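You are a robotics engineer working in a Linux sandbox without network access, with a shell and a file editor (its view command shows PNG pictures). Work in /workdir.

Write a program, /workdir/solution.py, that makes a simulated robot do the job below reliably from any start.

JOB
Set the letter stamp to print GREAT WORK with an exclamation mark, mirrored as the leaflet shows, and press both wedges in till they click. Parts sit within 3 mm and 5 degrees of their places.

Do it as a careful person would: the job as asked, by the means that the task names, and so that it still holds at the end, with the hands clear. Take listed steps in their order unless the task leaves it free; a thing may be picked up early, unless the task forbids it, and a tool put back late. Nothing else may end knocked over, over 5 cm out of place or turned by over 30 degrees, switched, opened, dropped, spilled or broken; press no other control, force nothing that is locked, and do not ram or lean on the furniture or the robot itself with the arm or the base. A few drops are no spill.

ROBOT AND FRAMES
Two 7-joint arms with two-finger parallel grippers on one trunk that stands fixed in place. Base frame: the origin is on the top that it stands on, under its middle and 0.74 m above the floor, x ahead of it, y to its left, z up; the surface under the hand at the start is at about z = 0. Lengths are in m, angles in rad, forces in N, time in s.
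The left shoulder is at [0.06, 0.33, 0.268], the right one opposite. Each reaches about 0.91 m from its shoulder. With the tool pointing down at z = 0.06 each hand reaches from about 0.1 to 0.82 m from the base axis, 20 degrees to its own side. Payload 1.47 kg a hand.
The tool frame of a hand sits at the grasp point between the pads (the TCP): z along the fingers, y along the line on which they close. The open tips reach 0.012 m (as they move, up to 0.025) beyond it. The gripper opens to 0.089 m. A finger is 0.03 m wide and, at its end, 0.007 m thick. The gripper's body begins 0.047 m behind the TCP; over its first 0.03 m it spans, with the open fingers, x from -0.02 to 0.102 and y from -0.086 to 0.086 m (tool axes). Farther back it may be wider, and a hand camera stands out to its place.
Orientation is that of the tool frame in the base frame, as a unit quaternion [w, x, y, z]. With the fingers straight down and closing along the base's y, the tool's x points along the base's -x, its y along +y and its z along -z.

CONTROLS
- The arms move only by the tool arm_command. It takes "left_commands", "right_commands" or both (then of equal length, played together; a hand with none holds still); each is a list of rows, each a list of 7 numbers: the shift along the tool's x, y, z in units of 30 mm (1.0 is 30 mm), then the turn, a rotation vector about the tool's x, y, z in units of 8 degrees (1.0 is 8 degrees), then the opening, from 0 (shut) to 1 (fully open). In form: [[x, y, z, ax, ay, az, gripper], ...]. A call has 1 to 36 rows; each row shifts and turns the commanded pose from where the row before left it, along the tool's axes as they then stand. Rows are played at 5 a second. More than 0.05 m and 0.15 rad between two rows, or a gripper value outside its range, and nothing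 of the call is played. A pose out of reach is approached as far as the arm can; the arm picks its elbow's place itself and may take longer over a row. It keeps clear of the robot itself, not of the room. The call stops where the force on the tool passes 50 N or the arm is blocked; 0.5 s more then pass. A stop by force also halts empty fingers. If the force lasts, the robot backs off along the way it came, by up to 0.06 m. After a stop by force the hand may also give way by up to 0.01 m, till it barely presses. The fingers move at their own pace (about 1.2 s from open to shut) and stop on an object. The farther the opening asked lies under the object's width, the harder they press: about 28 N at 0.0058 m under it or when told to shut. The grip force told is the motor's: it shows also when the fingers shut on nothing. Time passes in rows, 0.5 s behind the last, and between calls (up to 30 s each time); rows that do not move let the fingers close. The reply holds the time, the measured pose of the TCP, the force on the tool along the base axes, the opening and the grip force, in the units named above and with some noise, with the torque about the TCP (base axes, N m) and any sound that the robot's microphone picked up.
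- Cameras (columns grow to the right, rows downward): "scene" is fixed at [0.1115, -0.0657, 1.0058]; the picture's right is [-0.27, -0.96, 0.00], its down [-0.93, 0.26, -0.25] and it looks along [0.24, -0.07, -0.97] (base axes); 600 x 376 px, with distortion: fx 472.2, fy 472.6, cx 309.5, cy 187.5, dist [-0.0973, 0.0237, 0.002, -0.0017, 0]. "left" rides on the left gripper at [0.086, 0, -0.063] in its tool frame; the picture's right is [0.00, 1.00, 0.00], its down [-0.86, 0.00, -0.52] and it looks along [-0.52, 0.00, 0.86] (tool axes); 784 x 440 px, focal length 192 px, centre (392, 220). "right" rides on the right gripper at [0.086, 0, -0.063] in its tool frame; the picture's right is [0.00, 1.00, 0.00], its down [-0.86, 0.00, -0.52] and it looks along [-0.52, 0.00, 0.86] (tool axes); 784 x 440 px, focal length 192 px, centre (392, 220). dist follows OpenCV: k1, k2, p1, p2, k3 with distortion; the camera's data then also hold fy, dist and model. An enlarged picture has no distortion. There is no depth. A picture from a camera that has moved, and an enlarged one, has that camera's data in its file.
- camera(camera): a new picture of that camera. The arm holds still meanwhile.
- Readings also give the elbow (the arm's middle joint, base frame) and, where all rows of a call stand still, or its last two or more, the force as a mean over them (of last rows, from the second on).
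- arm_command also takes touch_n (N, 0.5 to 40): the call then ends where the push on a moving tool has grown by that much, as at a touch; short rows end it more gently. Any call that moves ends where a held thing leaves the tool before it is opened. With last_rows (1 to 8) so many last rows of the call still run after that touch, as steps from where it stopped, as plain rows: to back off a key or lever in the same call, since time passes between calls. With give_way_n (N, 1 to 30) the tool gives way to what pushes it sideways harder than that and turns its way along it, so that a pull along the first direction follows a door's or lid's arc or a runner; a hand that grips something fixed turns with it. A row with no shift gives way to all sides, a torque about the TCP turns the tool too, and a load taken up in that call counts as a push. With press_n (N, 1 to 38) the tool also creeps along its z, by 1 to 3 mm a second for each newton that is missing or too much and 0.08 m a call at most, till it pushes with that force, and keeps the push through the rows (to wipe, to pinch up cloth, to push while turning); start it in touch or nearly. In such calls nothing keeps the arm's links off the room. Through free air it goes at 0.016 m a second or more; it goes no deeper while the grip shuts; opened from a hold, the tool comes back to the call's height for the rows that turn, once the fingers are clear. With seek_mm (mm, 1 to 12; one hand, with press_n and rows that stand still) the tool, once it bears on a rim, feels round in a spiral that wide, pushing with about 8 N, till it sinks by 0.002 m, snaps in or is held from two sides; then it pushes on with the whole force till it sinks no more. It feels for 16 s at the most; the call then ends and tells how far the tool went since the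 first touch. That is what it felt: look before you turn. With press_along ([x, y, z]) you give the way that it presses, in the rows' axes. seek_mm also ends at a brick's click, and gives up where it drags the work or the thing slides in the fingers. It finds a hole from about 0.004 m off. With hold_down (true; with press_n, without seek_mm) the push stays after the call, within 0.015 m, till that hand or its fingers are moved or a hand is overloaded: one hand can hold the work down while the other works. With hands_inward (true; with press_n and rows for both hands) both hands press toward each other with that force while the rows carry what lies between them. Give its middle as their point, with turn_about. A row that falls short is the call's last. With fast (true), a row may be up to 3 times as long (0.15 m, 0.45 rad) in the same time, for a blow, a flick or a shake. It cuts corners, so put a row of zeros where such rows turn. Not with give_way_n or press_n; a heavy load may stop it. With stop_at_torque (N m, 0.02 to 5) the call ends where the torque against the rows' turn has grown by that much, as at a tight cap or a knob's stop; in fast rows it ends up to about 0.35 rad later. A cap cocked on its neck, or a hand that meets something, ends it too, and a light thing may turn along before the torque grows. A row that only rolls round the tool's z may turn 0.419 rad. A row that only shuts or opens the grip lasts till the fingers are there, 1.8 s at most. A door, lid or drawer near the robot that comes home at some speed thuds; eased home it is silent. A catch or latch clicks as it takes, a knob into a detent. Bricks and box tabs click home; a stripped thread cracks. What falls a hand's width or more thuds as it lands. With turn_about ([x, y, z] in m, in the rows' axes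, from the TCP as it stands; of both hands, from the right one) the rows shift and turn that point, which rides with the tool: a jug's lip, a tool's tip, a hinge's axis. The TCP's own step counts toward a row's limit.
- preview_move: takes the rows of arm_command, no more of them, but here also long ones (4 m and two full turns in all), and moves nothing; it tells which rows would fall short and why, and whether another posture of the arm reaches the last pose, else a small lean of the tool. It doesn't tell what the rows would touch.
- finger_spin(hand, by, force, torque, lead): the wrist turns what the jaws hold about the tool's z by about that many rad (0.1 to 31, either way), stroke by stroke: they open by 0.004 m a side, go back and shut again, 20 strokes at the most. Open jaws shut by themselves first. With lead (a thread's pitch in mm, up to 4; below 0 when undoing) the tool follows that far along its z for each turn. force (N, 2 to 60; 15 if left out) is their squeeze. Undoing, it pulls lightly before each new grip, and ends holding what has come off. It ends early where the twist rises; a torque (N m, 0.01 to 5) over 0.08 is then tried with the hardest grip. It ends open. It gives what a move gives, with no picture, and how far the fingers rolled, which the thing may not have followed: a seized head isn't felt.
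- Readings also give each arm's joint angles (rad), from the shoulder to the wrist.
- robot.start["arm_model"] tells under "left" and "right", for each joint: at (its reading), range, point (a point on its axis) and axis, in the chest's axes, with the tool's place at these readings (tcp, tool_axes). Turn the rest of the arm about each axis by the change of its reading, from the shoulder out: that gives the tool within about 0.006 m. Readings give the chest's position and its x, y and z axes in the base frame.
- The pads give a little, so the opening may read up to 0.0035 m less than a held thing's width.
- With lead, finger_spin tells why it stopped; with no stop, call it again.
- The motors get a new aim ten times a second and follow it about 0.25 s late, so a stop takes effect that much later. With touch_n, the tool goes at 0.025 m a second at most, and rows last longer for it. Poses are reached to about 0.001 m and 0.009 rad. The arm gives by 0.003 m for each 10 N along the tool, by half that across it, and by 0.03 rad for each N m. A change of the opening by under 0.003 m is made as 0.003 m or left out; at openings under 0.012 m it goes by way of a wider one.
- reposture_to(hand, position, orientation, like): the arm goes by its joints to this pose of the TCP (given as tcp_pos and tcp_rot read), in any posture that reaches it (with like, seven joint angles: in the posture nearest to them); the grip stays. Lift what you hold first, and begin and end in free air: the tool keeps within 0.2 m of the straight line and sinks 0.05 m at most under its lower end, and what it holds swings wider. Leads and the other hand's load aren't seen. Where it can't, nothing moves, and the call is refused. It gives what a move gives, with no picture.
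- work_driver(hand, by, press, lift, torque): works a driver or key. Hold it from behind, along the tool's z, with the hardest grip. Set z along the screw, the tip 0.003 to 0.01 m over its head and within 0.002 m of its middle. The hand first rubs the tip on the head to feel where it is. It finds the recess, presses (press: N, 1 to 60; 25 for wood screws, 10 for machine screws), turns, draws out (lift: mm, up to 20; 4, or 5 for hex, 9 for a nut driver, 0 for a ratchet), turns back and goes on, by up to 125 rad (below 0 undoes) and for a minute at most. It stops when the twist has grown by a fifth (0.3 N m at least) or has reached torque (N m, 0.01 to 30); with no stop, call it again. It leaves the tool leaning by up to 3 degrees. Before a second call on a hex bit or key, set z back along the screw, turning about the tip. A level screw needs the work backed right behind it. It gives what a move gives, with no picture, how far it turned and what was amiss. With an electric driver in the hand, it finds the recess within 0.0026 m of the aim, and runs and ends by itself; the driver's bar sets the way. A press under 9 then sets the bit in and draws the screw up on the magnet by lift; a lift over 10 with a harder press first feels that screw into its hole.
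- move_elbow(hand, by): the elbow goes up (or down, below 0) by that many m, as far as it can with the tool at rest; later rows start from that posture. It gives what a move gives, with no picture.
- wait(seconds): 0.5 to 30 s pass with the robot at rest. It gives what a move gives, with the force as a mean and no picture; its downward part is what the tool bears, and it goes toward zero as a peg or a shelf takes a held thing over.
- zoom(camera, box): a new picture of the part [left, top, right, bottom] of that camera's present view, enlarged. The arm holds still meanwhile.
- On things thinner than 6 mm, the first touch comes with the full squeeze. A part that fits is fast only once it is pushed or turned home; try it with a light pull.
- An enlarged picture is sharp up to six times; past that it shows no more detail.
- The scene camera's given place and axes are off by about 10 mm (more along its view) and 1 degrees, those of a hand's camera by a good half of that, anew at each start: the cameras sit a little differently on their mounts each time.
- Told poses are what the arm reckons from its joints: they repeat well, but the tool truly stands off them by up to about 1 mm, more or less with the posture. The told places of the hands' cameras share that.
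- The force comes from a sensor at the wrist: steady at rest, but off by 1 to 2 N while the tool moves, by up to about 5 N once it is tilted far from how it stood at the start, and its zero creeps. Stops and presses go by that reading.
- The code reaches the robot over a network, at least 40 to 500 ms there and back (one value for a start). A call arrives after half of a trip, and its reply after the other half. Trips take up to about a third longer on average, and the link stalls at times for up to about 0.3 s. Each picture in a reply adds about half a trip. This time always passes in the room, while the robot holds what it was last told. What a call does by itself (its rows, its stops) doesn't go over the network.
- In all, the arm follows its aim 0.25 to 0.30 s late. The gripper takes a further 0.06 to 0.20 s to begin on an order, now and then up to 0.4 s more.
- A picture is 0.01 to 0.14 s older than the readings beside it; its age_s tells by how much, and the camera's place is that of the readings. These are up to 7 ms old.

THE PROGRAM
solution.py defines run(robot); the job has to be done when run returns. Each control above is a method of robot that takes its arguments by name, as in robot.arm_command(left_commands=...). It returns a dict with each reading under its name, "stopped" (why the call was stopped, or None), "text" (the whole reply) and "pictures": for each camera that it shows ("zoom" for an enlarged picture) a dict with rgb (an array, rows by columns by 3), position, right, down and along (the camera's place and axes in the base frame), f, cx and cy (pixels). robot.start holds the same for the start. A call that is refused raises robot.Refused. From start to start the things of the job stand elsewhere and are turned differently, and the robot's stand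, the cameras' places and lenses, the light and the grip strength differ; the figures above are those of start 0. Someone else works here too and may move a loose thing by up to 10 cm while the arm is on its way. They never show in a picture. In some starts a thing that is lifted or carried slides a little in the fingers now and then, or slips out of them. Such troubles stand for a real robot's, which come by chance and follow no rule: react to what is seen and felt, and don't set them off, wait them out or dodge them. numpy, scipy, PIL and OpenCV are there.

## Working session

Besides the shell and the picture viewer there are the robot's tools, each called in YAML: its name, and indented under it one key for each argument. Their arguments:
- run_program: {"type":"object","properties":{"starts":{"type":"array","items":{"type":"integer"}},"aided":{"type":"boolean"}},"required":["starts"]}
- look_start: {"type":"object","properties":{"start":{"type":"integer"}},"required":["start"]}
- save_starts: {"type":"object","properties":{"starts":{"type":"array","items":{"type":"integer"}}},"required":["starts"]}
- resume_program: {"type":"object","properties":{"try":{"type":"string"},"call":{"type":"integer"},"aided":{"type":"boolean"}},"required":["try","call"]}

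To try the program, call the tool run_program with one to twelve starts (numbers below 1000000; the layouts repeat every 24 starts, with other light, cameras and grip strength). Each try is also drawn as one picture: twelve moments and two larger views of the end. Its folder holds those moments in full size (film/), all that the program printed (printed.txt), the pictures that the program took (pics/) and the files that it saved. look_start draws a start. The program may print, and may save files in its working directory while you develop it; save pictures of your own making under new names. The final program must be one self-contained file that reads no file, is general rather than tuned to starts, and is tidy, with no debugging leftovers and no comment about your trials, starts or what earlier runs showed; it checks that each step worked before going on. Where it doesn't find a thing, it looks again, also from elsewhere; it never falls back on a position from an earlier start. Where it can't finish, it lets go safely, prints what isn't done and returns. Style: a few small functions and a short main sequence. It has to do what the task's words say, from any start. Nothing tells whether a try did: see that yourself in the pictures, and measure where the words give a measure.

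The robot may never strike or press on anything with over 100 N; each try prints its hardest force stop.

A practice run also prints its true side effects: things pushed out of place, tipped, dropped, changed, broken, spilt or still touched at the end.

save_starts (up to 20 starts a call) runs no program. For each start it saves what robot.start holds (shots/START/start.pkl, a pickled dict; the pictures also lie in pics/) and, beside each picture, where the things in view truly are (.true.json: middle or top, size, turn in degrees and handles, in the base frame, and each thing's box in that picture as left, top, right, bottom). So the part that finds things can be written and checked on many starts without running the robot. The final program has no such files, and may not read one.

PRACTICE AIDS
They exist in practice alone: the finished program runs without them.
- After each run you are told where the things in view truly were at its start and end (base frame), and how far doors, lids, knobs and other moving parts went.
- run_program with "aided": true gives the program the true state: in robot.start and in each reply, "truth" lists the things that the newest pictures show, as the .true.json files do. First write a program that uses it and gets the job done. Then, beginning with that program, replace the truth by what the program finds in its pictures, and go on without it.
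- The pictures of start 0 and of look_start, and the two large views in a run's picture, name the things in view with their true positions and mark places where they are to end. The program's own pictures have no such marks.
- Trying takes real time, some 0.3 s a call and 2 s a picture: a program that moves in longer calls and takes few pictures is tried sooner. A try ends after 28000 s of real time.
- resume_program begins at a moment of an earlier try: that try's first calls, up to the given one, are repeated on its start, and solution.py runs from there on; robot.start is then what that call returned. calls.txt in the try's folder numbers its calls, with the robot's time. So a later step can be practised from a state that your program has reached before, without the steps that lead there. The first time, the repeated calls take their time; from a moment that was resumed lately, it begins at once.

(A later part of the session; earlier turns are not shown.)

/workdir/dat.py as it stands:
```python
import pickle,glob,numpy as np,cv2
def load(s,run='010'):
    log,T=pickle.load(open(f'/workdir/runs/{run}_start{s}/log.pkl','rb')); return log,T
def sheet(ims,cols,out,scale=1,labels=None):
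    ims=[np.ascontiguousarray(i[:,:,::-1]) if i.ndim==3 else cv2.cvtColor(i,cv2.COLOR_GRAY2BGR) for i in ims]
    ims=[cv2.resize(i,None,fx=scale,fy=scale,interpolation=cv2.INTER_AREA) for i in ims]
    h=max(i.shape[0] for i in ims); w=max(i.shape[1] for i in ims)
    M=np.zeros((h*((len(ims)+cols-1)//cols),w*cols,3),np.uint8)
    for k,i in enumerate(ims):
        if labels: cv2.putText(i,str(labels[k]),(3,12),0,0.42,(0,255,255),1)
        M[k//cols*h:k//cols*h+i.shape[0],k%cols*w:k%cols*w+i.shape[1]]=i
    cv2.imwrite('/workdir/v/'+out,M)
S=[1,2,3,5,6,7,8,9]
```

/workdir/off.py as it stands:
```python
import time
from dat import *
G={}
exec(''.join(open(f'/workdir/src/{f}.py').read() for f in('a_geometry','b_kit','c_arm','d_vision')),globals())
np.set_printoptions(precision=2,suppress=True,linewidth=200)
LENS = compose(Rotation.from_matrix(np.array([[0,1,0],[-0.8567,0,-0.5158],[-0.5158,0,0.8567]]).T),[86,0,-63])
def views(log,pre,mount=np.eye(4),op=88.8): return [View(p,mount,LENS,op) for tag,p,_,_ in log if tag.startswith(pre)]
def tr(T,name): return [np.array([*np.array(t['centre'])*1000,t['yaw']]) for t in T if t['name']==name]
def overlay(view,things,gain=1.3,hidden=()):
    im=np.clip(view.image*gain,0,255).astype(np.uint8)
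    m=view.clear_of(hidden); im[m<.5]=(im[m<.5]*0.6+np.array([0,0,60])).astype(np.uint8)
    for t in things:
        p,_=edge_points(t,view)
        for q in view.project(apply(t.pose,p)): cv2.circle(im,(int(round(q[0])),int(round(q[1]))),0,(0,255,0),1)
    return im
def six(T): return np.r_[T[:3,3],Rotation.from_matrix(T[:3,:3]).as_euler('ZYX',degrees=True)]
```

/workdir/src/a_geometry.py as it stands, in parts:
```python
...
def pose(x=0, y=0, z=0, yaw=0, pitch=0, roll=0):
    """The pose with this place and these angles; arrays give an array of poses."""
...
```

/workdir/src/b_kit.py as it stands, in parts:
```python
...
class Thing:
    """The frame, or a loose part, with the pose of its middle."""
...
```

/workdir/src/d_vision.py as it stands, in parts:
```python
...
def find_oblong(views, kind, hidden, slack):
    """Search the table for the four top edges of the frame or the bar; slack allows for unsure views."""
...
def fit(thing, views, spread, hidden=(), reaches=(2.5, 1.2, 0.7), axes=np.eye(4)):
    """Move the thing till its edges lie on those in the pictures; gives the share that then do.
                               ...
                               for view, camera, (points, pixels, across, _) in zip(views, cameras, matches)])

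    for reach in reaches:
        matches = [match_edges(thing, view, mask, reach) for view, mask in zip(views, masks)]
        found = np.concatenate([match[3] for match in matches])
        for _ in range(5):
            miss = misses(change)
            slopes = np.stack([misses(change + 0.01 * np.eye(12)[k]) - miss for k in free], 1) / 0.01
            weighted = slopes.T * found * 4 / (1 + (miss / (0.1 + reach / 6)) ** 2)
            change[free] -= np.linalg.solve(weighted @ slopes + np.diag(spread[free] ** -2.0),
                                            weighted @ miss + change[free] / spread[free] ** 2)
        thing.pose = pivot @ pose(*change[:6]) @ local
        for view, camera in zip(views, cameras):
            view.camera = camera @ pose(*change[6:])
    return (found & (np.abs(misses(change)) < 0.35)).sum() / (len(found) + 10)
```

View /workdir/v/m1.png

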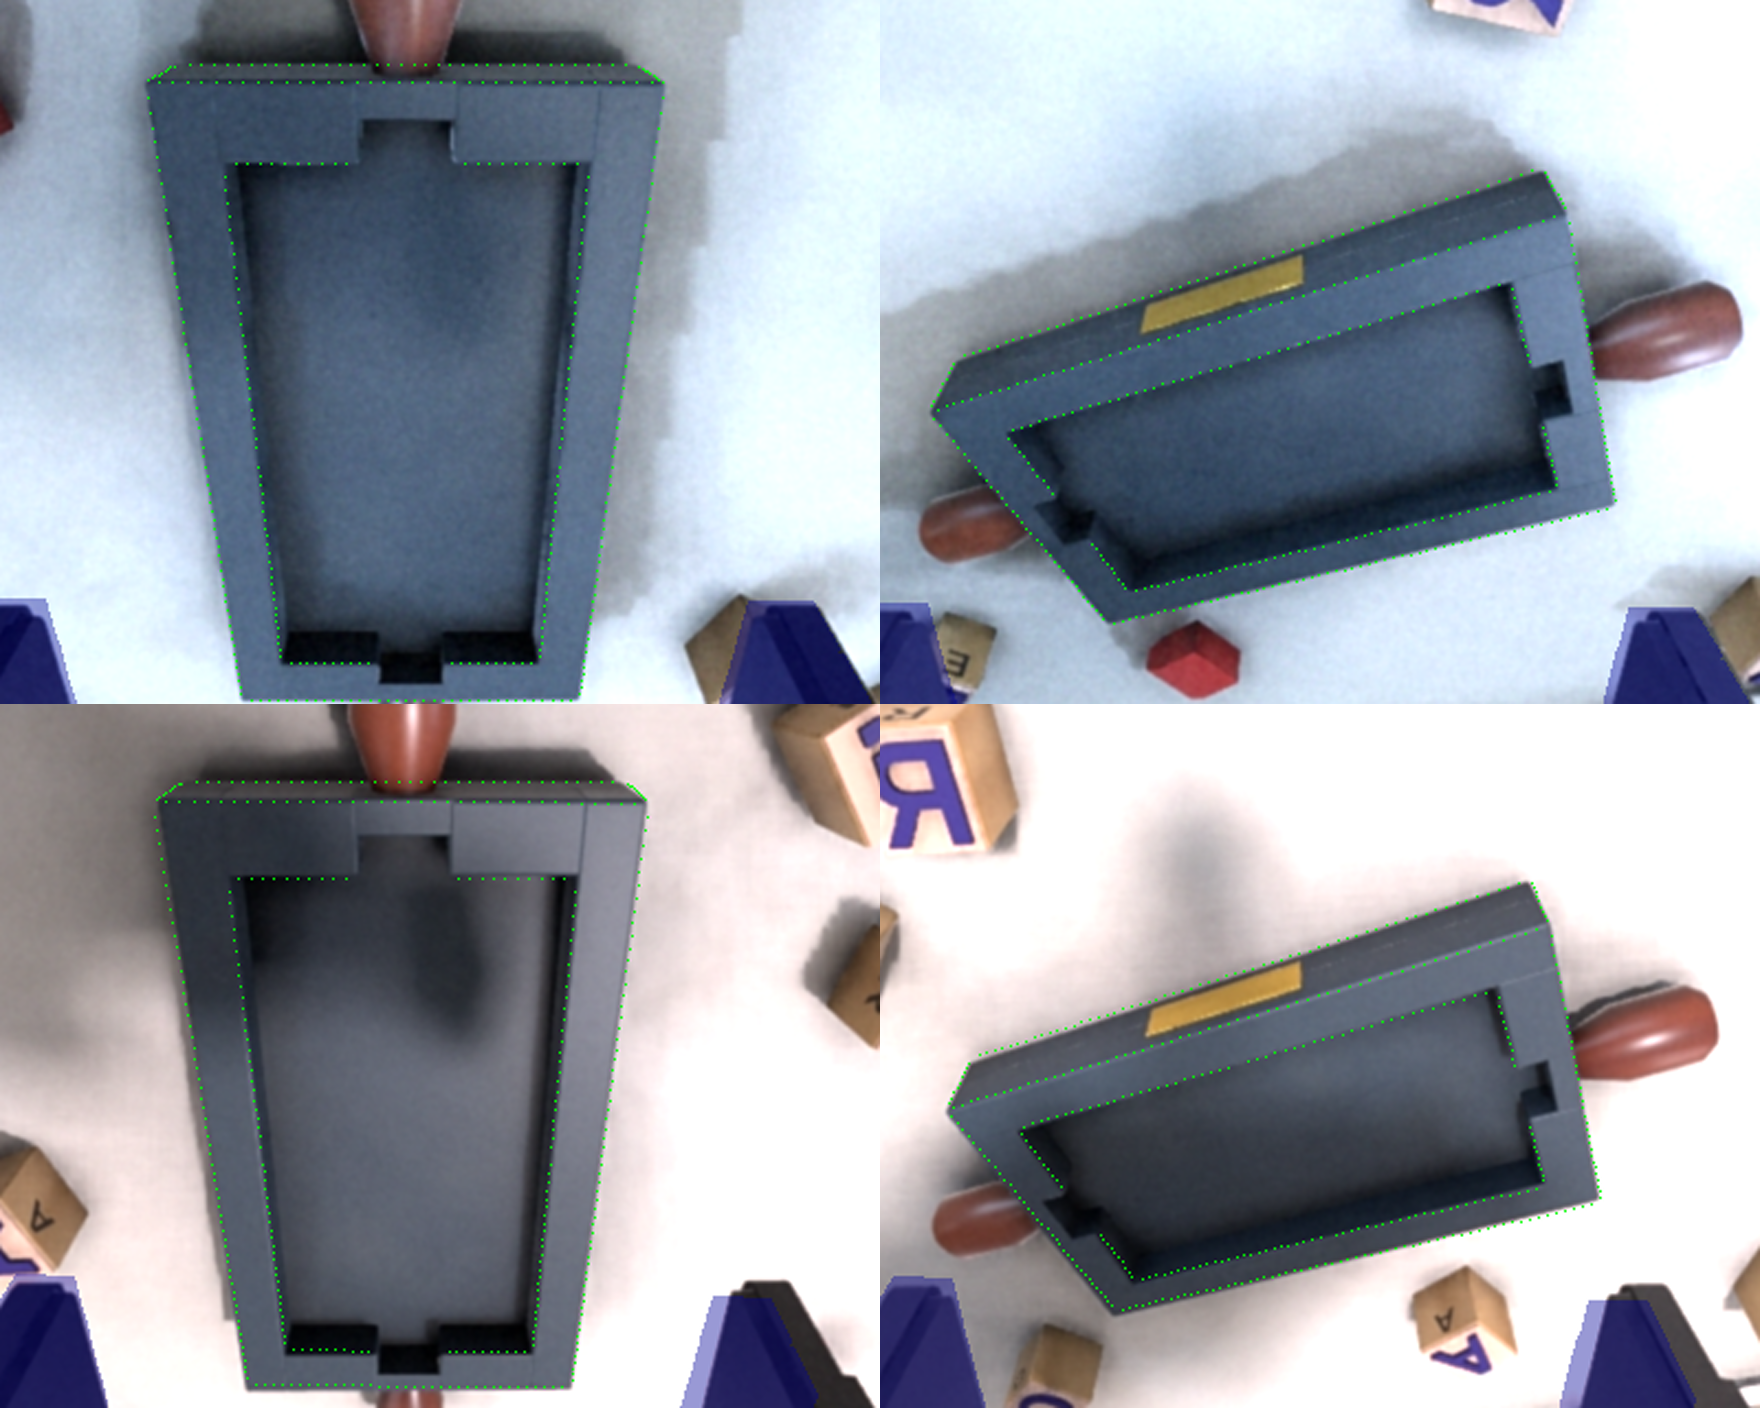

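```bash
cd /workdir && sed -i 's|weighted = slopes.T \* found \* 4 / (1 + (miss / (0.1 + reach / 6)) \*\* 2)|weighted = slopes.T * found / reach ** 2 / (1 + (miss / (0.1 + reach / 6)) ** 2)|' src/d_vision.py && cat > t8.py <<'E'
from off import *
import sys
ims=[];M={}; rng=np.random.default_rng(0)
for s in S:
    log,T=load(s); V=views(log,'mid'); t0=time.time()
    f0,sc=find_oblong([V[1],V[3]],'frame',[],7)
    res=[]
    for k in range(8):
        m0=np.eye(4) if k==0 else M[s][0]@pose(*rng.normal(size=6)*(6,6,10,.6,.6,.6))
        f=Thing('frame',f0.pose.copy())
        C=views(log,'cal',m0); V=views(log,'mid',m0); W=[V[1],V[3]]
        for R in ((20,14,10,6,4,2.5,2.5,2.5,1.5,1.5,1,0.7),):
            q=fit(f,C+W,(10,10,0.5,2,0,0,7,7,12,.6,.6,.6),reaches=R) if k==0 else fit(f,C+W,(10,10,0.5,2,0,0,7,7,12,.6,.6,.6),reaches=R)
        m=np.linalg.inv(C[0].told)@C[0].camera; res.append(q)
        if k==0 or q>best: M[s]=(m,f.pose); best=q
    print(s,np.array(res),six(M[s][1])[:4]-np.r_[tr(T,'letter frame')[0][:2],RIM/2,-90],six(M[s][0]))
pickle.dump(M,open('mounts.pkl','wb'))
E
python3 t8.py
```

```text
1 [0.59 0.59 0.59 0.6  0.59 0.6  0.59 0.59] [ 0.36  0.11 -0.69  0.37] [-1.48 -3.3  19.64  0.24 -0.01 -0.09]
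2 [0.69 0.69 0.69 0.69 0.68 0.69 0.69 0.69] [-0.28  0.48  0.22  0.01] [ 1.1  -3.96 -3.54 -0.18 -0.47  0.81]
3 [0.57 0.57 0.57 0.58 0.57 0.56 0.57 0.57] [ 0.02  0.21  0.66 -0.14] [  2.62   3.82 -14.24   0.2    0.29   0.09]
5 [0.61 0.6  0.61 0.61 0.24 0.6  0.3  0.61] [0.24 0.04 0.39 0.05] [-5.01 -1.52  4.17  0.07 -0.18 -0.23]
6 [0.65 0.65 0.65 0.65 0.64 0.66 0.65 0.64] [-0.01  0.34  0.56  0.18] [ 2.55  1.54 -4.78 -0.24  0.26 -0.07]
7 [0.61 0.6  0.61 0.61 0.61 0.23 0.61 0.39] [ 0.3   0.21  0.14 -0.15] [ 1.59  6.79 -3.76  0.67  0.54 -0.46]
8 [0.65 0.65 0.64 0.65 0.26 0.65 0.2  0.65] [ 0.39 -0.22 -0.01 -0.03] [-1.53  1.28 -8.77 -0.16 -0.32 -0.14]
9 [0.61 0.62 0.6  0.62 0.61 0.61 0.61 0.61] [-0.64 -0.19 -0.04 -0.05] [ 8.37 -0.39 -8.1   0.27 -0.28 -0.12]
```

```bash
cd /workdir && cat > t9.py <<'E'
from off import *
M=pickle.load(open('mounts.pkl','rb')); ims=[]
def tints(view):
    logs=np.log(cv2.GaussianBlur(view.image,(0,0),0.7)+12); tint=logs[...,::2]-logs[...,1:2]
    shade=logs.mean(2); red,blue=np.moveaxis(tint-np.median(tint[shade>np.percentile(shade,85)-0.5],0),-1,0)
    r=np.clip((red-0.3)/0.25,0,1); ink=np.clip((blue-0.1)/0.3,0,1)*(1-r); wood=np.clip((red-blue-0.08)/0.2,0,1)*(1-r)
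    return np.dstack([r,wood,ink])
for s,k in ((5,0),(5,3),(3,3),(6,3),(1,2),(9,1)):
    log,T=load(s); v=views(log,'mid',M[s][0])[k]
    ims+=[v.image.astype(np.uint8),(tints(v)*255).astype(np.uint8)]
for s in (5,6):
    log,T=load(s)
    for v in views(log,'part',M[s][0])[2:6:2]: ims+=[v.image.astype(np.uint8),(tints(v)*255).astype(np.uint8)]
sheet(ims,4,'m1.png',.6)
E
python3 t9.py
```

```text
(no output)
```

View /workdir/v/m1.png

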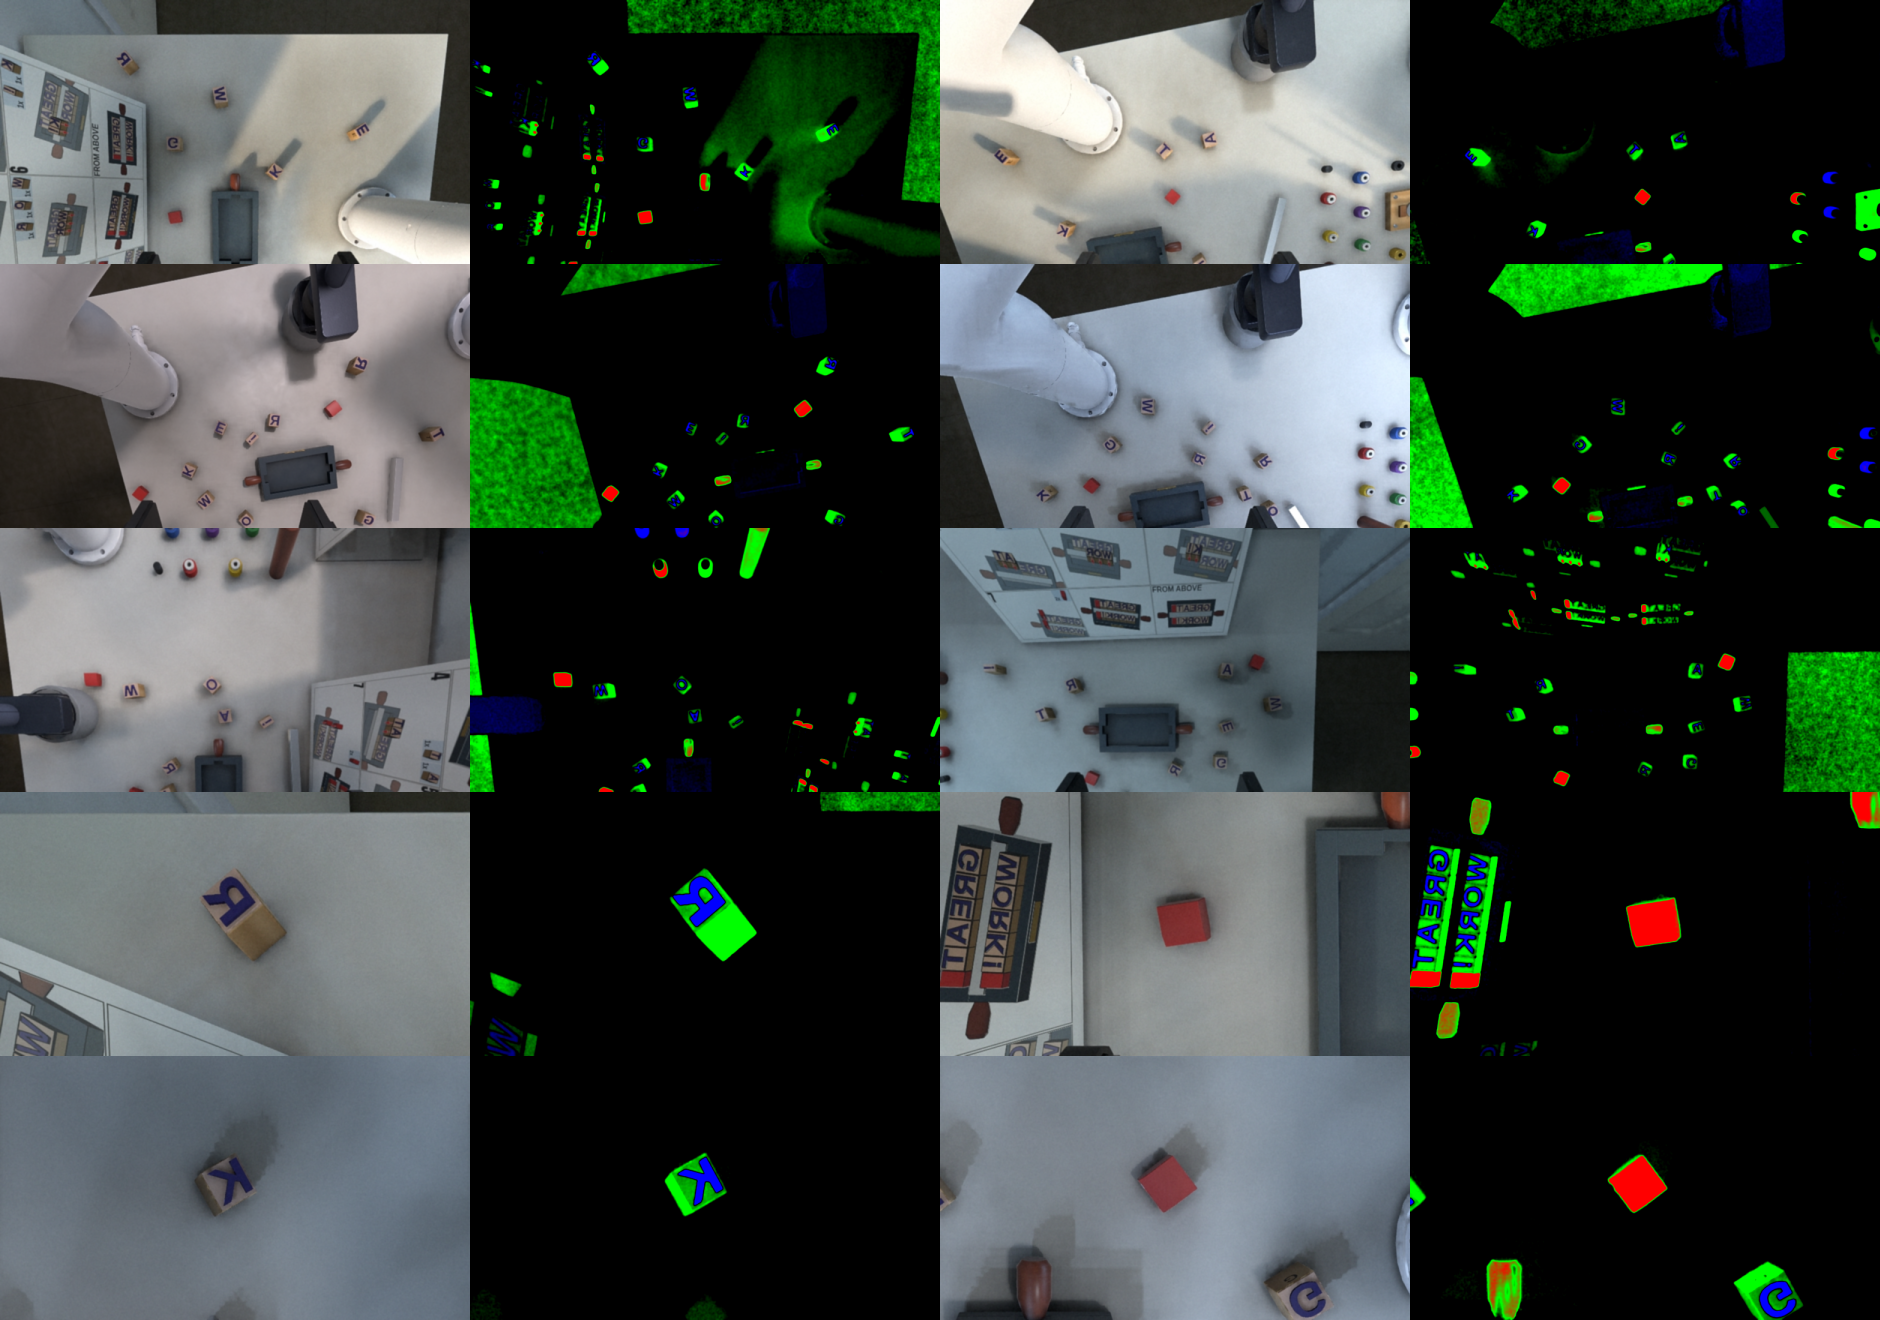

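```bash
cd /workdir && ls && cat build.sh && wc -l src/* && cat src/a_geometry.py src/b_kit.py
```

```text
build.sh
dat.py
glyph0.pkl
glyph1.pkl
he0.npy
kin.py
lib0.py
mont.py
mounts.pkl
off.py
pics
runs
shots
solution.py
src
start0
t1.py
t2.py
t3.py
t4.py
t5.py
t6.py
t7.py
t8.py
t9.py
truth.py
v
vis0.py
#!/bin/bash
# usage: build.sh file...   (concatenates into solution.py)
cd /workdir; cat "$@" > solution.py; python3 -c "import ast;ast.parse(open('solution.py').read())" && wc -l solution.py
   98 src/a_geometry.py
  100 src/b_kit.py
  133 src/c_arm.py
  161 src/d_vision.py
   42 src/x_collect.py
  534 total
"""Set the letter stamp to GREAT WORK! and lock both lines with their wedges.

The right hand does the job with its own camera; the left one is parked.  Lengths are in mm and
angles in degrees.  A pose is a 4x4 matrix in the base frame.  A stop is a pose of the tool written
as (x, y, z, yaw, pitch): yaw is the heading of the camera's side, a positive pitch lowers that side.
"""
from functools import lru_cache
from itertools import product

import cv2
import numpy as np
from scipy.spatial.transform import Rotation

SHOULDER = np.array([60, -330, 268])


class Trouble(Exception):
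    """A step did not work."""


# ---------------------------------------------------------------------------------------- geometry

def pose(x=0, y=0, z=0, yaw=0, pitch=0, roll=0):
    """The pose with this place and these angles; arrays give an array of poses."""
    values = np.stack(np.broadcast_arrays(x, y, z, yaw, pitch, roll), -1).astype(float)
    flat = values.reshape(-1, 6)
    out = np.tile(np.eye(4), (len(flat), 1, 1))
    out[:, :3, :3] = Rotation.from_euler('ZYX', flat[:, 3:], degrees=True).as_matrix()
    out[:, :3, 3] = flat[:, :3]
    return out.reshape(values.shape[:-1] + (4, 4))


def compose(rotation, place):
    out = np.eye(4)
    out[:3, :3], out[:3, 3] = rotation.as_matrix(), place
    return out


def apply(matrix, points):
    return np.asarray(points, float) @ np.swapaxes(matrix[..., :3, :3], -1, -2) + matrix[..., None, :3, 3]


def place_of(matrix):
    return matrix[..., :3, 3]


def yaw_of(matrix):
    return np.degrees(np.arctan2(matrix[1, 0], matrix[0, 0]))


def wrap(angle, period=360):
    return (angle + period / 2) % period - period / 2


def tool_pose(stops):
    return pose(*np.moveaxis(np.asarray(stops, float), -1, 0), roll=180)


def bearing(place):
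    return np.degrees(np.arctan2(place[1] - SHOULDER[1], place[0] - SHOULDER[0]))


def stop_of(tool):
    """The stop of a tool pose; the yaw is written so that the wrist never turns through its end stop."""
    ahead = bearing(place_of(tool))
    return np.array([*place_of(tool), ahead + wrap(yaw_of(tool) - ahead), -np.degrees(np.arcsin(tool[2, 0]))])


def swung(stop, place):
    """The stop taken to another place, with the wrist left as it is."""
    return np.array([*place, stop[3] + bearing(place) - bearing(stop), stop[4]])


def raised(stop, by):
    return stop + np.array([0, 0, by, 0, 0])


def steps_along(stops, shift, turn):
    """Fill in between the stops (of one route or of many) so that no step is longer than given."""
    stops = np.asarray(stops, float)
    legs = [stops[..., :1, :]]
    for k in range(stops.shape[-2] - 1):
        start, way = stops[..., k:k + 1, :], np.diff(stops[..., k:k + 2, :], axis=-2)
        count = int(np.ceil(max(np.linalg.norm(way[..., :3], axis=-1).max() / shift,
                                np.linalg.norm(way[..., 3:], axis=-1).max() / turn, 1e-9)))
        legs.append(start + way * np.arange(1, count + 1)[:, None] / count)
    return np.concatenate(legs, -2)


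def clearance(centres, radii, boxes):
    """How far the balls (..., n, 3) stay from the boxes, each given as (pose, half size, padding)."""
    least = np.full(centres.shape[:-2], np.inf)
    for where, half, padding in boxes:
        outside = np.maximum(np.abs((centres - place_of(where)) @ where[:3, :3]) - half, 0)
        gaps = np.sqrt(np.einsum('...i,...i', outside, outside)) - radii - padding
        least = np.minimum(least, gaps.min(-1))
    return least


# ----------------------------------------------------------------------------------------- the kit
# The x of the frame and of each part runs along the lines of type, y toward the letters' heads.

POCKET, NOTCH = np.array([125.9, 66.4]), 17
FLOOR, RIM, BAR_TOP = 12, 22.1, 26                # heights in the frame
RELIEF = 2                                        # how far a letter stands out of its block
LINES = ('GREAT', 'WORK!')
WIDTHS = {'G': 24, 'R': 21, 'E': 19, 'A': 24, 'T': 21, 'W': 28, 'O': 23, 'K': 22, '!': 15, 'wedge': 14}
SIZES = {**{kind: (width - 0.4, 23.6, 26) for kind, width in WIDTHS.items()},
         'wedge': (13.4, 23.4, 23.4), 'bar': (139, 16, 14), 'frame': (153.2, 89.9, RIM)}
SYMMETRIC = ('O', 'bar', 'wedge')                 # these look and work the same after half a turn
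GLYPHS = {                                        # outlines as seen on the blocks; holes run clockwise
    'G': ['-3.3 9.2 -6.4 7.8 -7.8 6.3 -8.6 4.5 -5 3.6 -3.5 5.4 -2 6.2 .8 6.3 2.7 5.6 4.1 4.4 4.9 2.4 5.1 -1.7 '
          '4.1 -4.3 3.2 -5.4 1 -6.5 -1.6 -6.5 -3.9 -5.9 -5.2 -5 -5.2 -2.3 -1 -2.3 -1 .5 -8.9 .5 -8.9 -6.4 -5.9 -8.4 '
          '-2.1 -9.4 2.3 -9.3 4.2 -8.7 6.2 -7.4 7.5 -6.1 8.4 -3.9 8.9 -1.3 8.9 2.3 7.6 5.8 5.6 7.8 3.2 9 .8 9.4'],
    'R': ['-6.2 7.7 -7.3 5.4 -7.4 2 -5.9 -.3 -3.5 -1.7 -8.4 -9.4 -4.1 -9.4 .2 -2.3 4.5 -2.3 4.5 -9.4 8.4 -9.4 '
          '8.4 9.4 -2.1 9.4 -4.2 8.9', '-3.6 4.3 -2.9 5.7 -1.3 6.4 4.5 6.4 4.5 .8 -1.1 .8 -2.6 1.3 -3.6 2.9'],
    'E': ['-6.8 9.4 -6.8 6.4 3.6 6.4 3.6 1.8 -6 1.8 -6 -1.4 3.6 -1.4 3.6 -6.2 -7.4 -6.2 -7.4 -9.4 7.4 -9.4 7.4 9.4'],
    'A': ['-2.4 9.4 -9.2 -9.4 -5.2 -9.4 -3.5 -4.6 3.5 -4.6 5.2 -9.4 9.2 -9.4 2.4 9.4', '0 6.1 2.6 -1.7 -2.6 -1.7'],
    'T': ['-8 9.4 -8 6.2 -1.9 6.2 -1.9 -9.4 1.9 -9.4 1.9 6.2 8 6.2 8 9.4'],
    'W': ['11.8 9.4 8.1 9.4 5.2 -4.9 2 9.4 -2 9.4 -5.2 -4.9 -8.1 9.4 -11.8 9.4 -7.4 -9.4 -3 -9.4 0 5 3 -9.4 7.4 -9.4'],
    'O': ['1.5 9.4 -1.5 9.4 -4.1 8.7 -6.2 7.5 -7.2 6.5 -8.6 4.1 -9.2 1.5 -9.2 -1.5 -8.4 -4.4 -7.3 -6.3 -5.3 -8.1 '
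          '-1.6 -9.4 1.6 -9.4 5.3 -8.1 7.3 -6.3 8.4 -4.4 9.2 -1.5 9.2 1.5 8.6 4.1 7.2 6.5 6.2 7.5 4.1 8.7',
          '1.2 6.4 2.9 5.7 4.3 4.2 5.2 1.6 5.2 -1.4 4.5 -3.9 3.5 -5.3 1.4 -6.3 -1.4 -6.3 -3.5 -5.3 -4.5 -3.9 '
          '-5.2 -1.4 -5.2 1.6 -4.3 4.2 -2.9 5.7 -1.2 6.4'],
    'K': ['-8.3 9.4 -.3 1.4 -8.8 -9.4 -4.2 -9.4 2.5 -.8 4.7 -2.5 4.7 -9.4 8.8 -9.4 8.8 9.4 4.7 9.4 4.7 1.2 -3.5 9.4'],
    '!': ['-1.9 -5.8 -1.9 -9.4 1.9 -9.4 1.9 -5.8', '-1.9 9.4 -1.6 -3.8 1.6 -3.8 1.9 9.4'],
}
GLYPHS = {kind: [np.array(text.split(), float).reshape(-1, 2) for text in texts] for kind, texts in GLYPHS.items()}
SHEET = pose(roll=60)                             # the leaflet's sheet, from the middle of its foot
DRAWINGS = [(0, 48, 1), (134, 44, 1), (-133, 214, 1), (-108, 28, 0.4), (-119, 114, 0.5), (-10, 130, 0.5),
            (148, 128, 0.5), (1, 214, 0.5), (120, 203, 0.5)]              # middle on the sheet, darkness
CUBE = np.array(list(product((-1, 1), repeat=3)), float)


def profile(kind):
    """A part's side view (x, z) about its middle; the wedge tapers toward its foot."""
    x, _, z = np.array(SIZES[kind]) / 2
    half = [(x - 2.5, -z), (x, 7 - z), (x, z)] if kind == 'wedge' else [(x, -z), (x, z)]
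    return np.array(half + [(-u, v) for u, v in half[::-1]])


def sides(outline):
    """The sides of a closed outline: start, end and outward direction."""
    ends = np.roll(outline, -1, 0)
    along = (ends - outline) / np.linalg.norm(ends - outline, axis=1, keepdims=True)
    return zip(outline, ends, along[:, ::-1] * (1, -1))


@lru_cache
def edges_of(kind, lettered):
    """A part's edges: start, end, and two directions, from either of which the edge can be seen."""
    _, y, z = np.array(SIZES[kind]) / 2
    faces, edges = list(sides(profile(kind))), []
    for (a, b, out), (_, _, after) in zip(faces, faces[1:] + faces[:1]):
        edges += [[(a[0], s * y, a[1]), (b[0], s * y, b[1]), (out[0], 0, out[1]), (0, s, 0)] for s in (-1, 1)]
        edges.append([(b[0], -y, b[1]), (b[0], y, b[1]), (out[0], 0, out[1]), (after[0], 0, after[1])])
    for outline in GLYPHS.get(kind, []) if lettered else []:
        for a, b, out in sides(outline):
            edges += [[(*a, level), (*b, level), (*s * out, 0), (*s * out, 0)] for s, level in ((1, z), (-1, z + RELIEF))]
    for u, v in product(*POCKET[:, None] / 2 * (-1, 1)) if kind == 'frame' else []:
        edges += [[(u, v, z), (*end, z), (0, 0, 1), (0, 0, 1)] for end in ((0, v), (u, np.sign(v) * NOTCH / 2))]
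    return np.array(edges)


class Thing:
    """The frame, or a loose part, with the pose of its middle."""

    def __init__(self, kind, where):
        self.kind, self.pose = kind, where
        self.size = np.array(SIZES[kind], float)

    @property
    def place(self):
        return place_of(self.pose)

    @property
    def upright(self):
        return self.pose[2, 2] > 0.9

    def corners(self):
        return apply(self.pose, [(x, s * self.size[1] / 2, z) for x, z in profile(self.kind) for s in (-1, 1)])

    def box(self, padding=0):
        """The box around it, the raised letter and the frame's handles included."""
        more = np.array([34, 0, 2] if self.kind == 'frame' else [0, 0, RELIEF * (self.kind in GLYPHS)])
        return self.pose @ pose(z=more[2] / 2), self.size / 2 + more * (1, 1, 0.5), padding


def resting(kind, x, y, turn):
    """A thing turned this way that lies on the table at x, y."""
    thing = Thing(kind, pose(x, y) @ turn)
    thing.pose[2, 3] = RELIEF * (kind in GLYPHS and turn[2, 2] < -0.9) - thing.corners()[:, 2].min()
    return thing


def leaflet_box(leaflet, padding):
    return leaflet @ SHEET @ pose(0, 150, -100), np.array([210, 150, 100]), padding
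```

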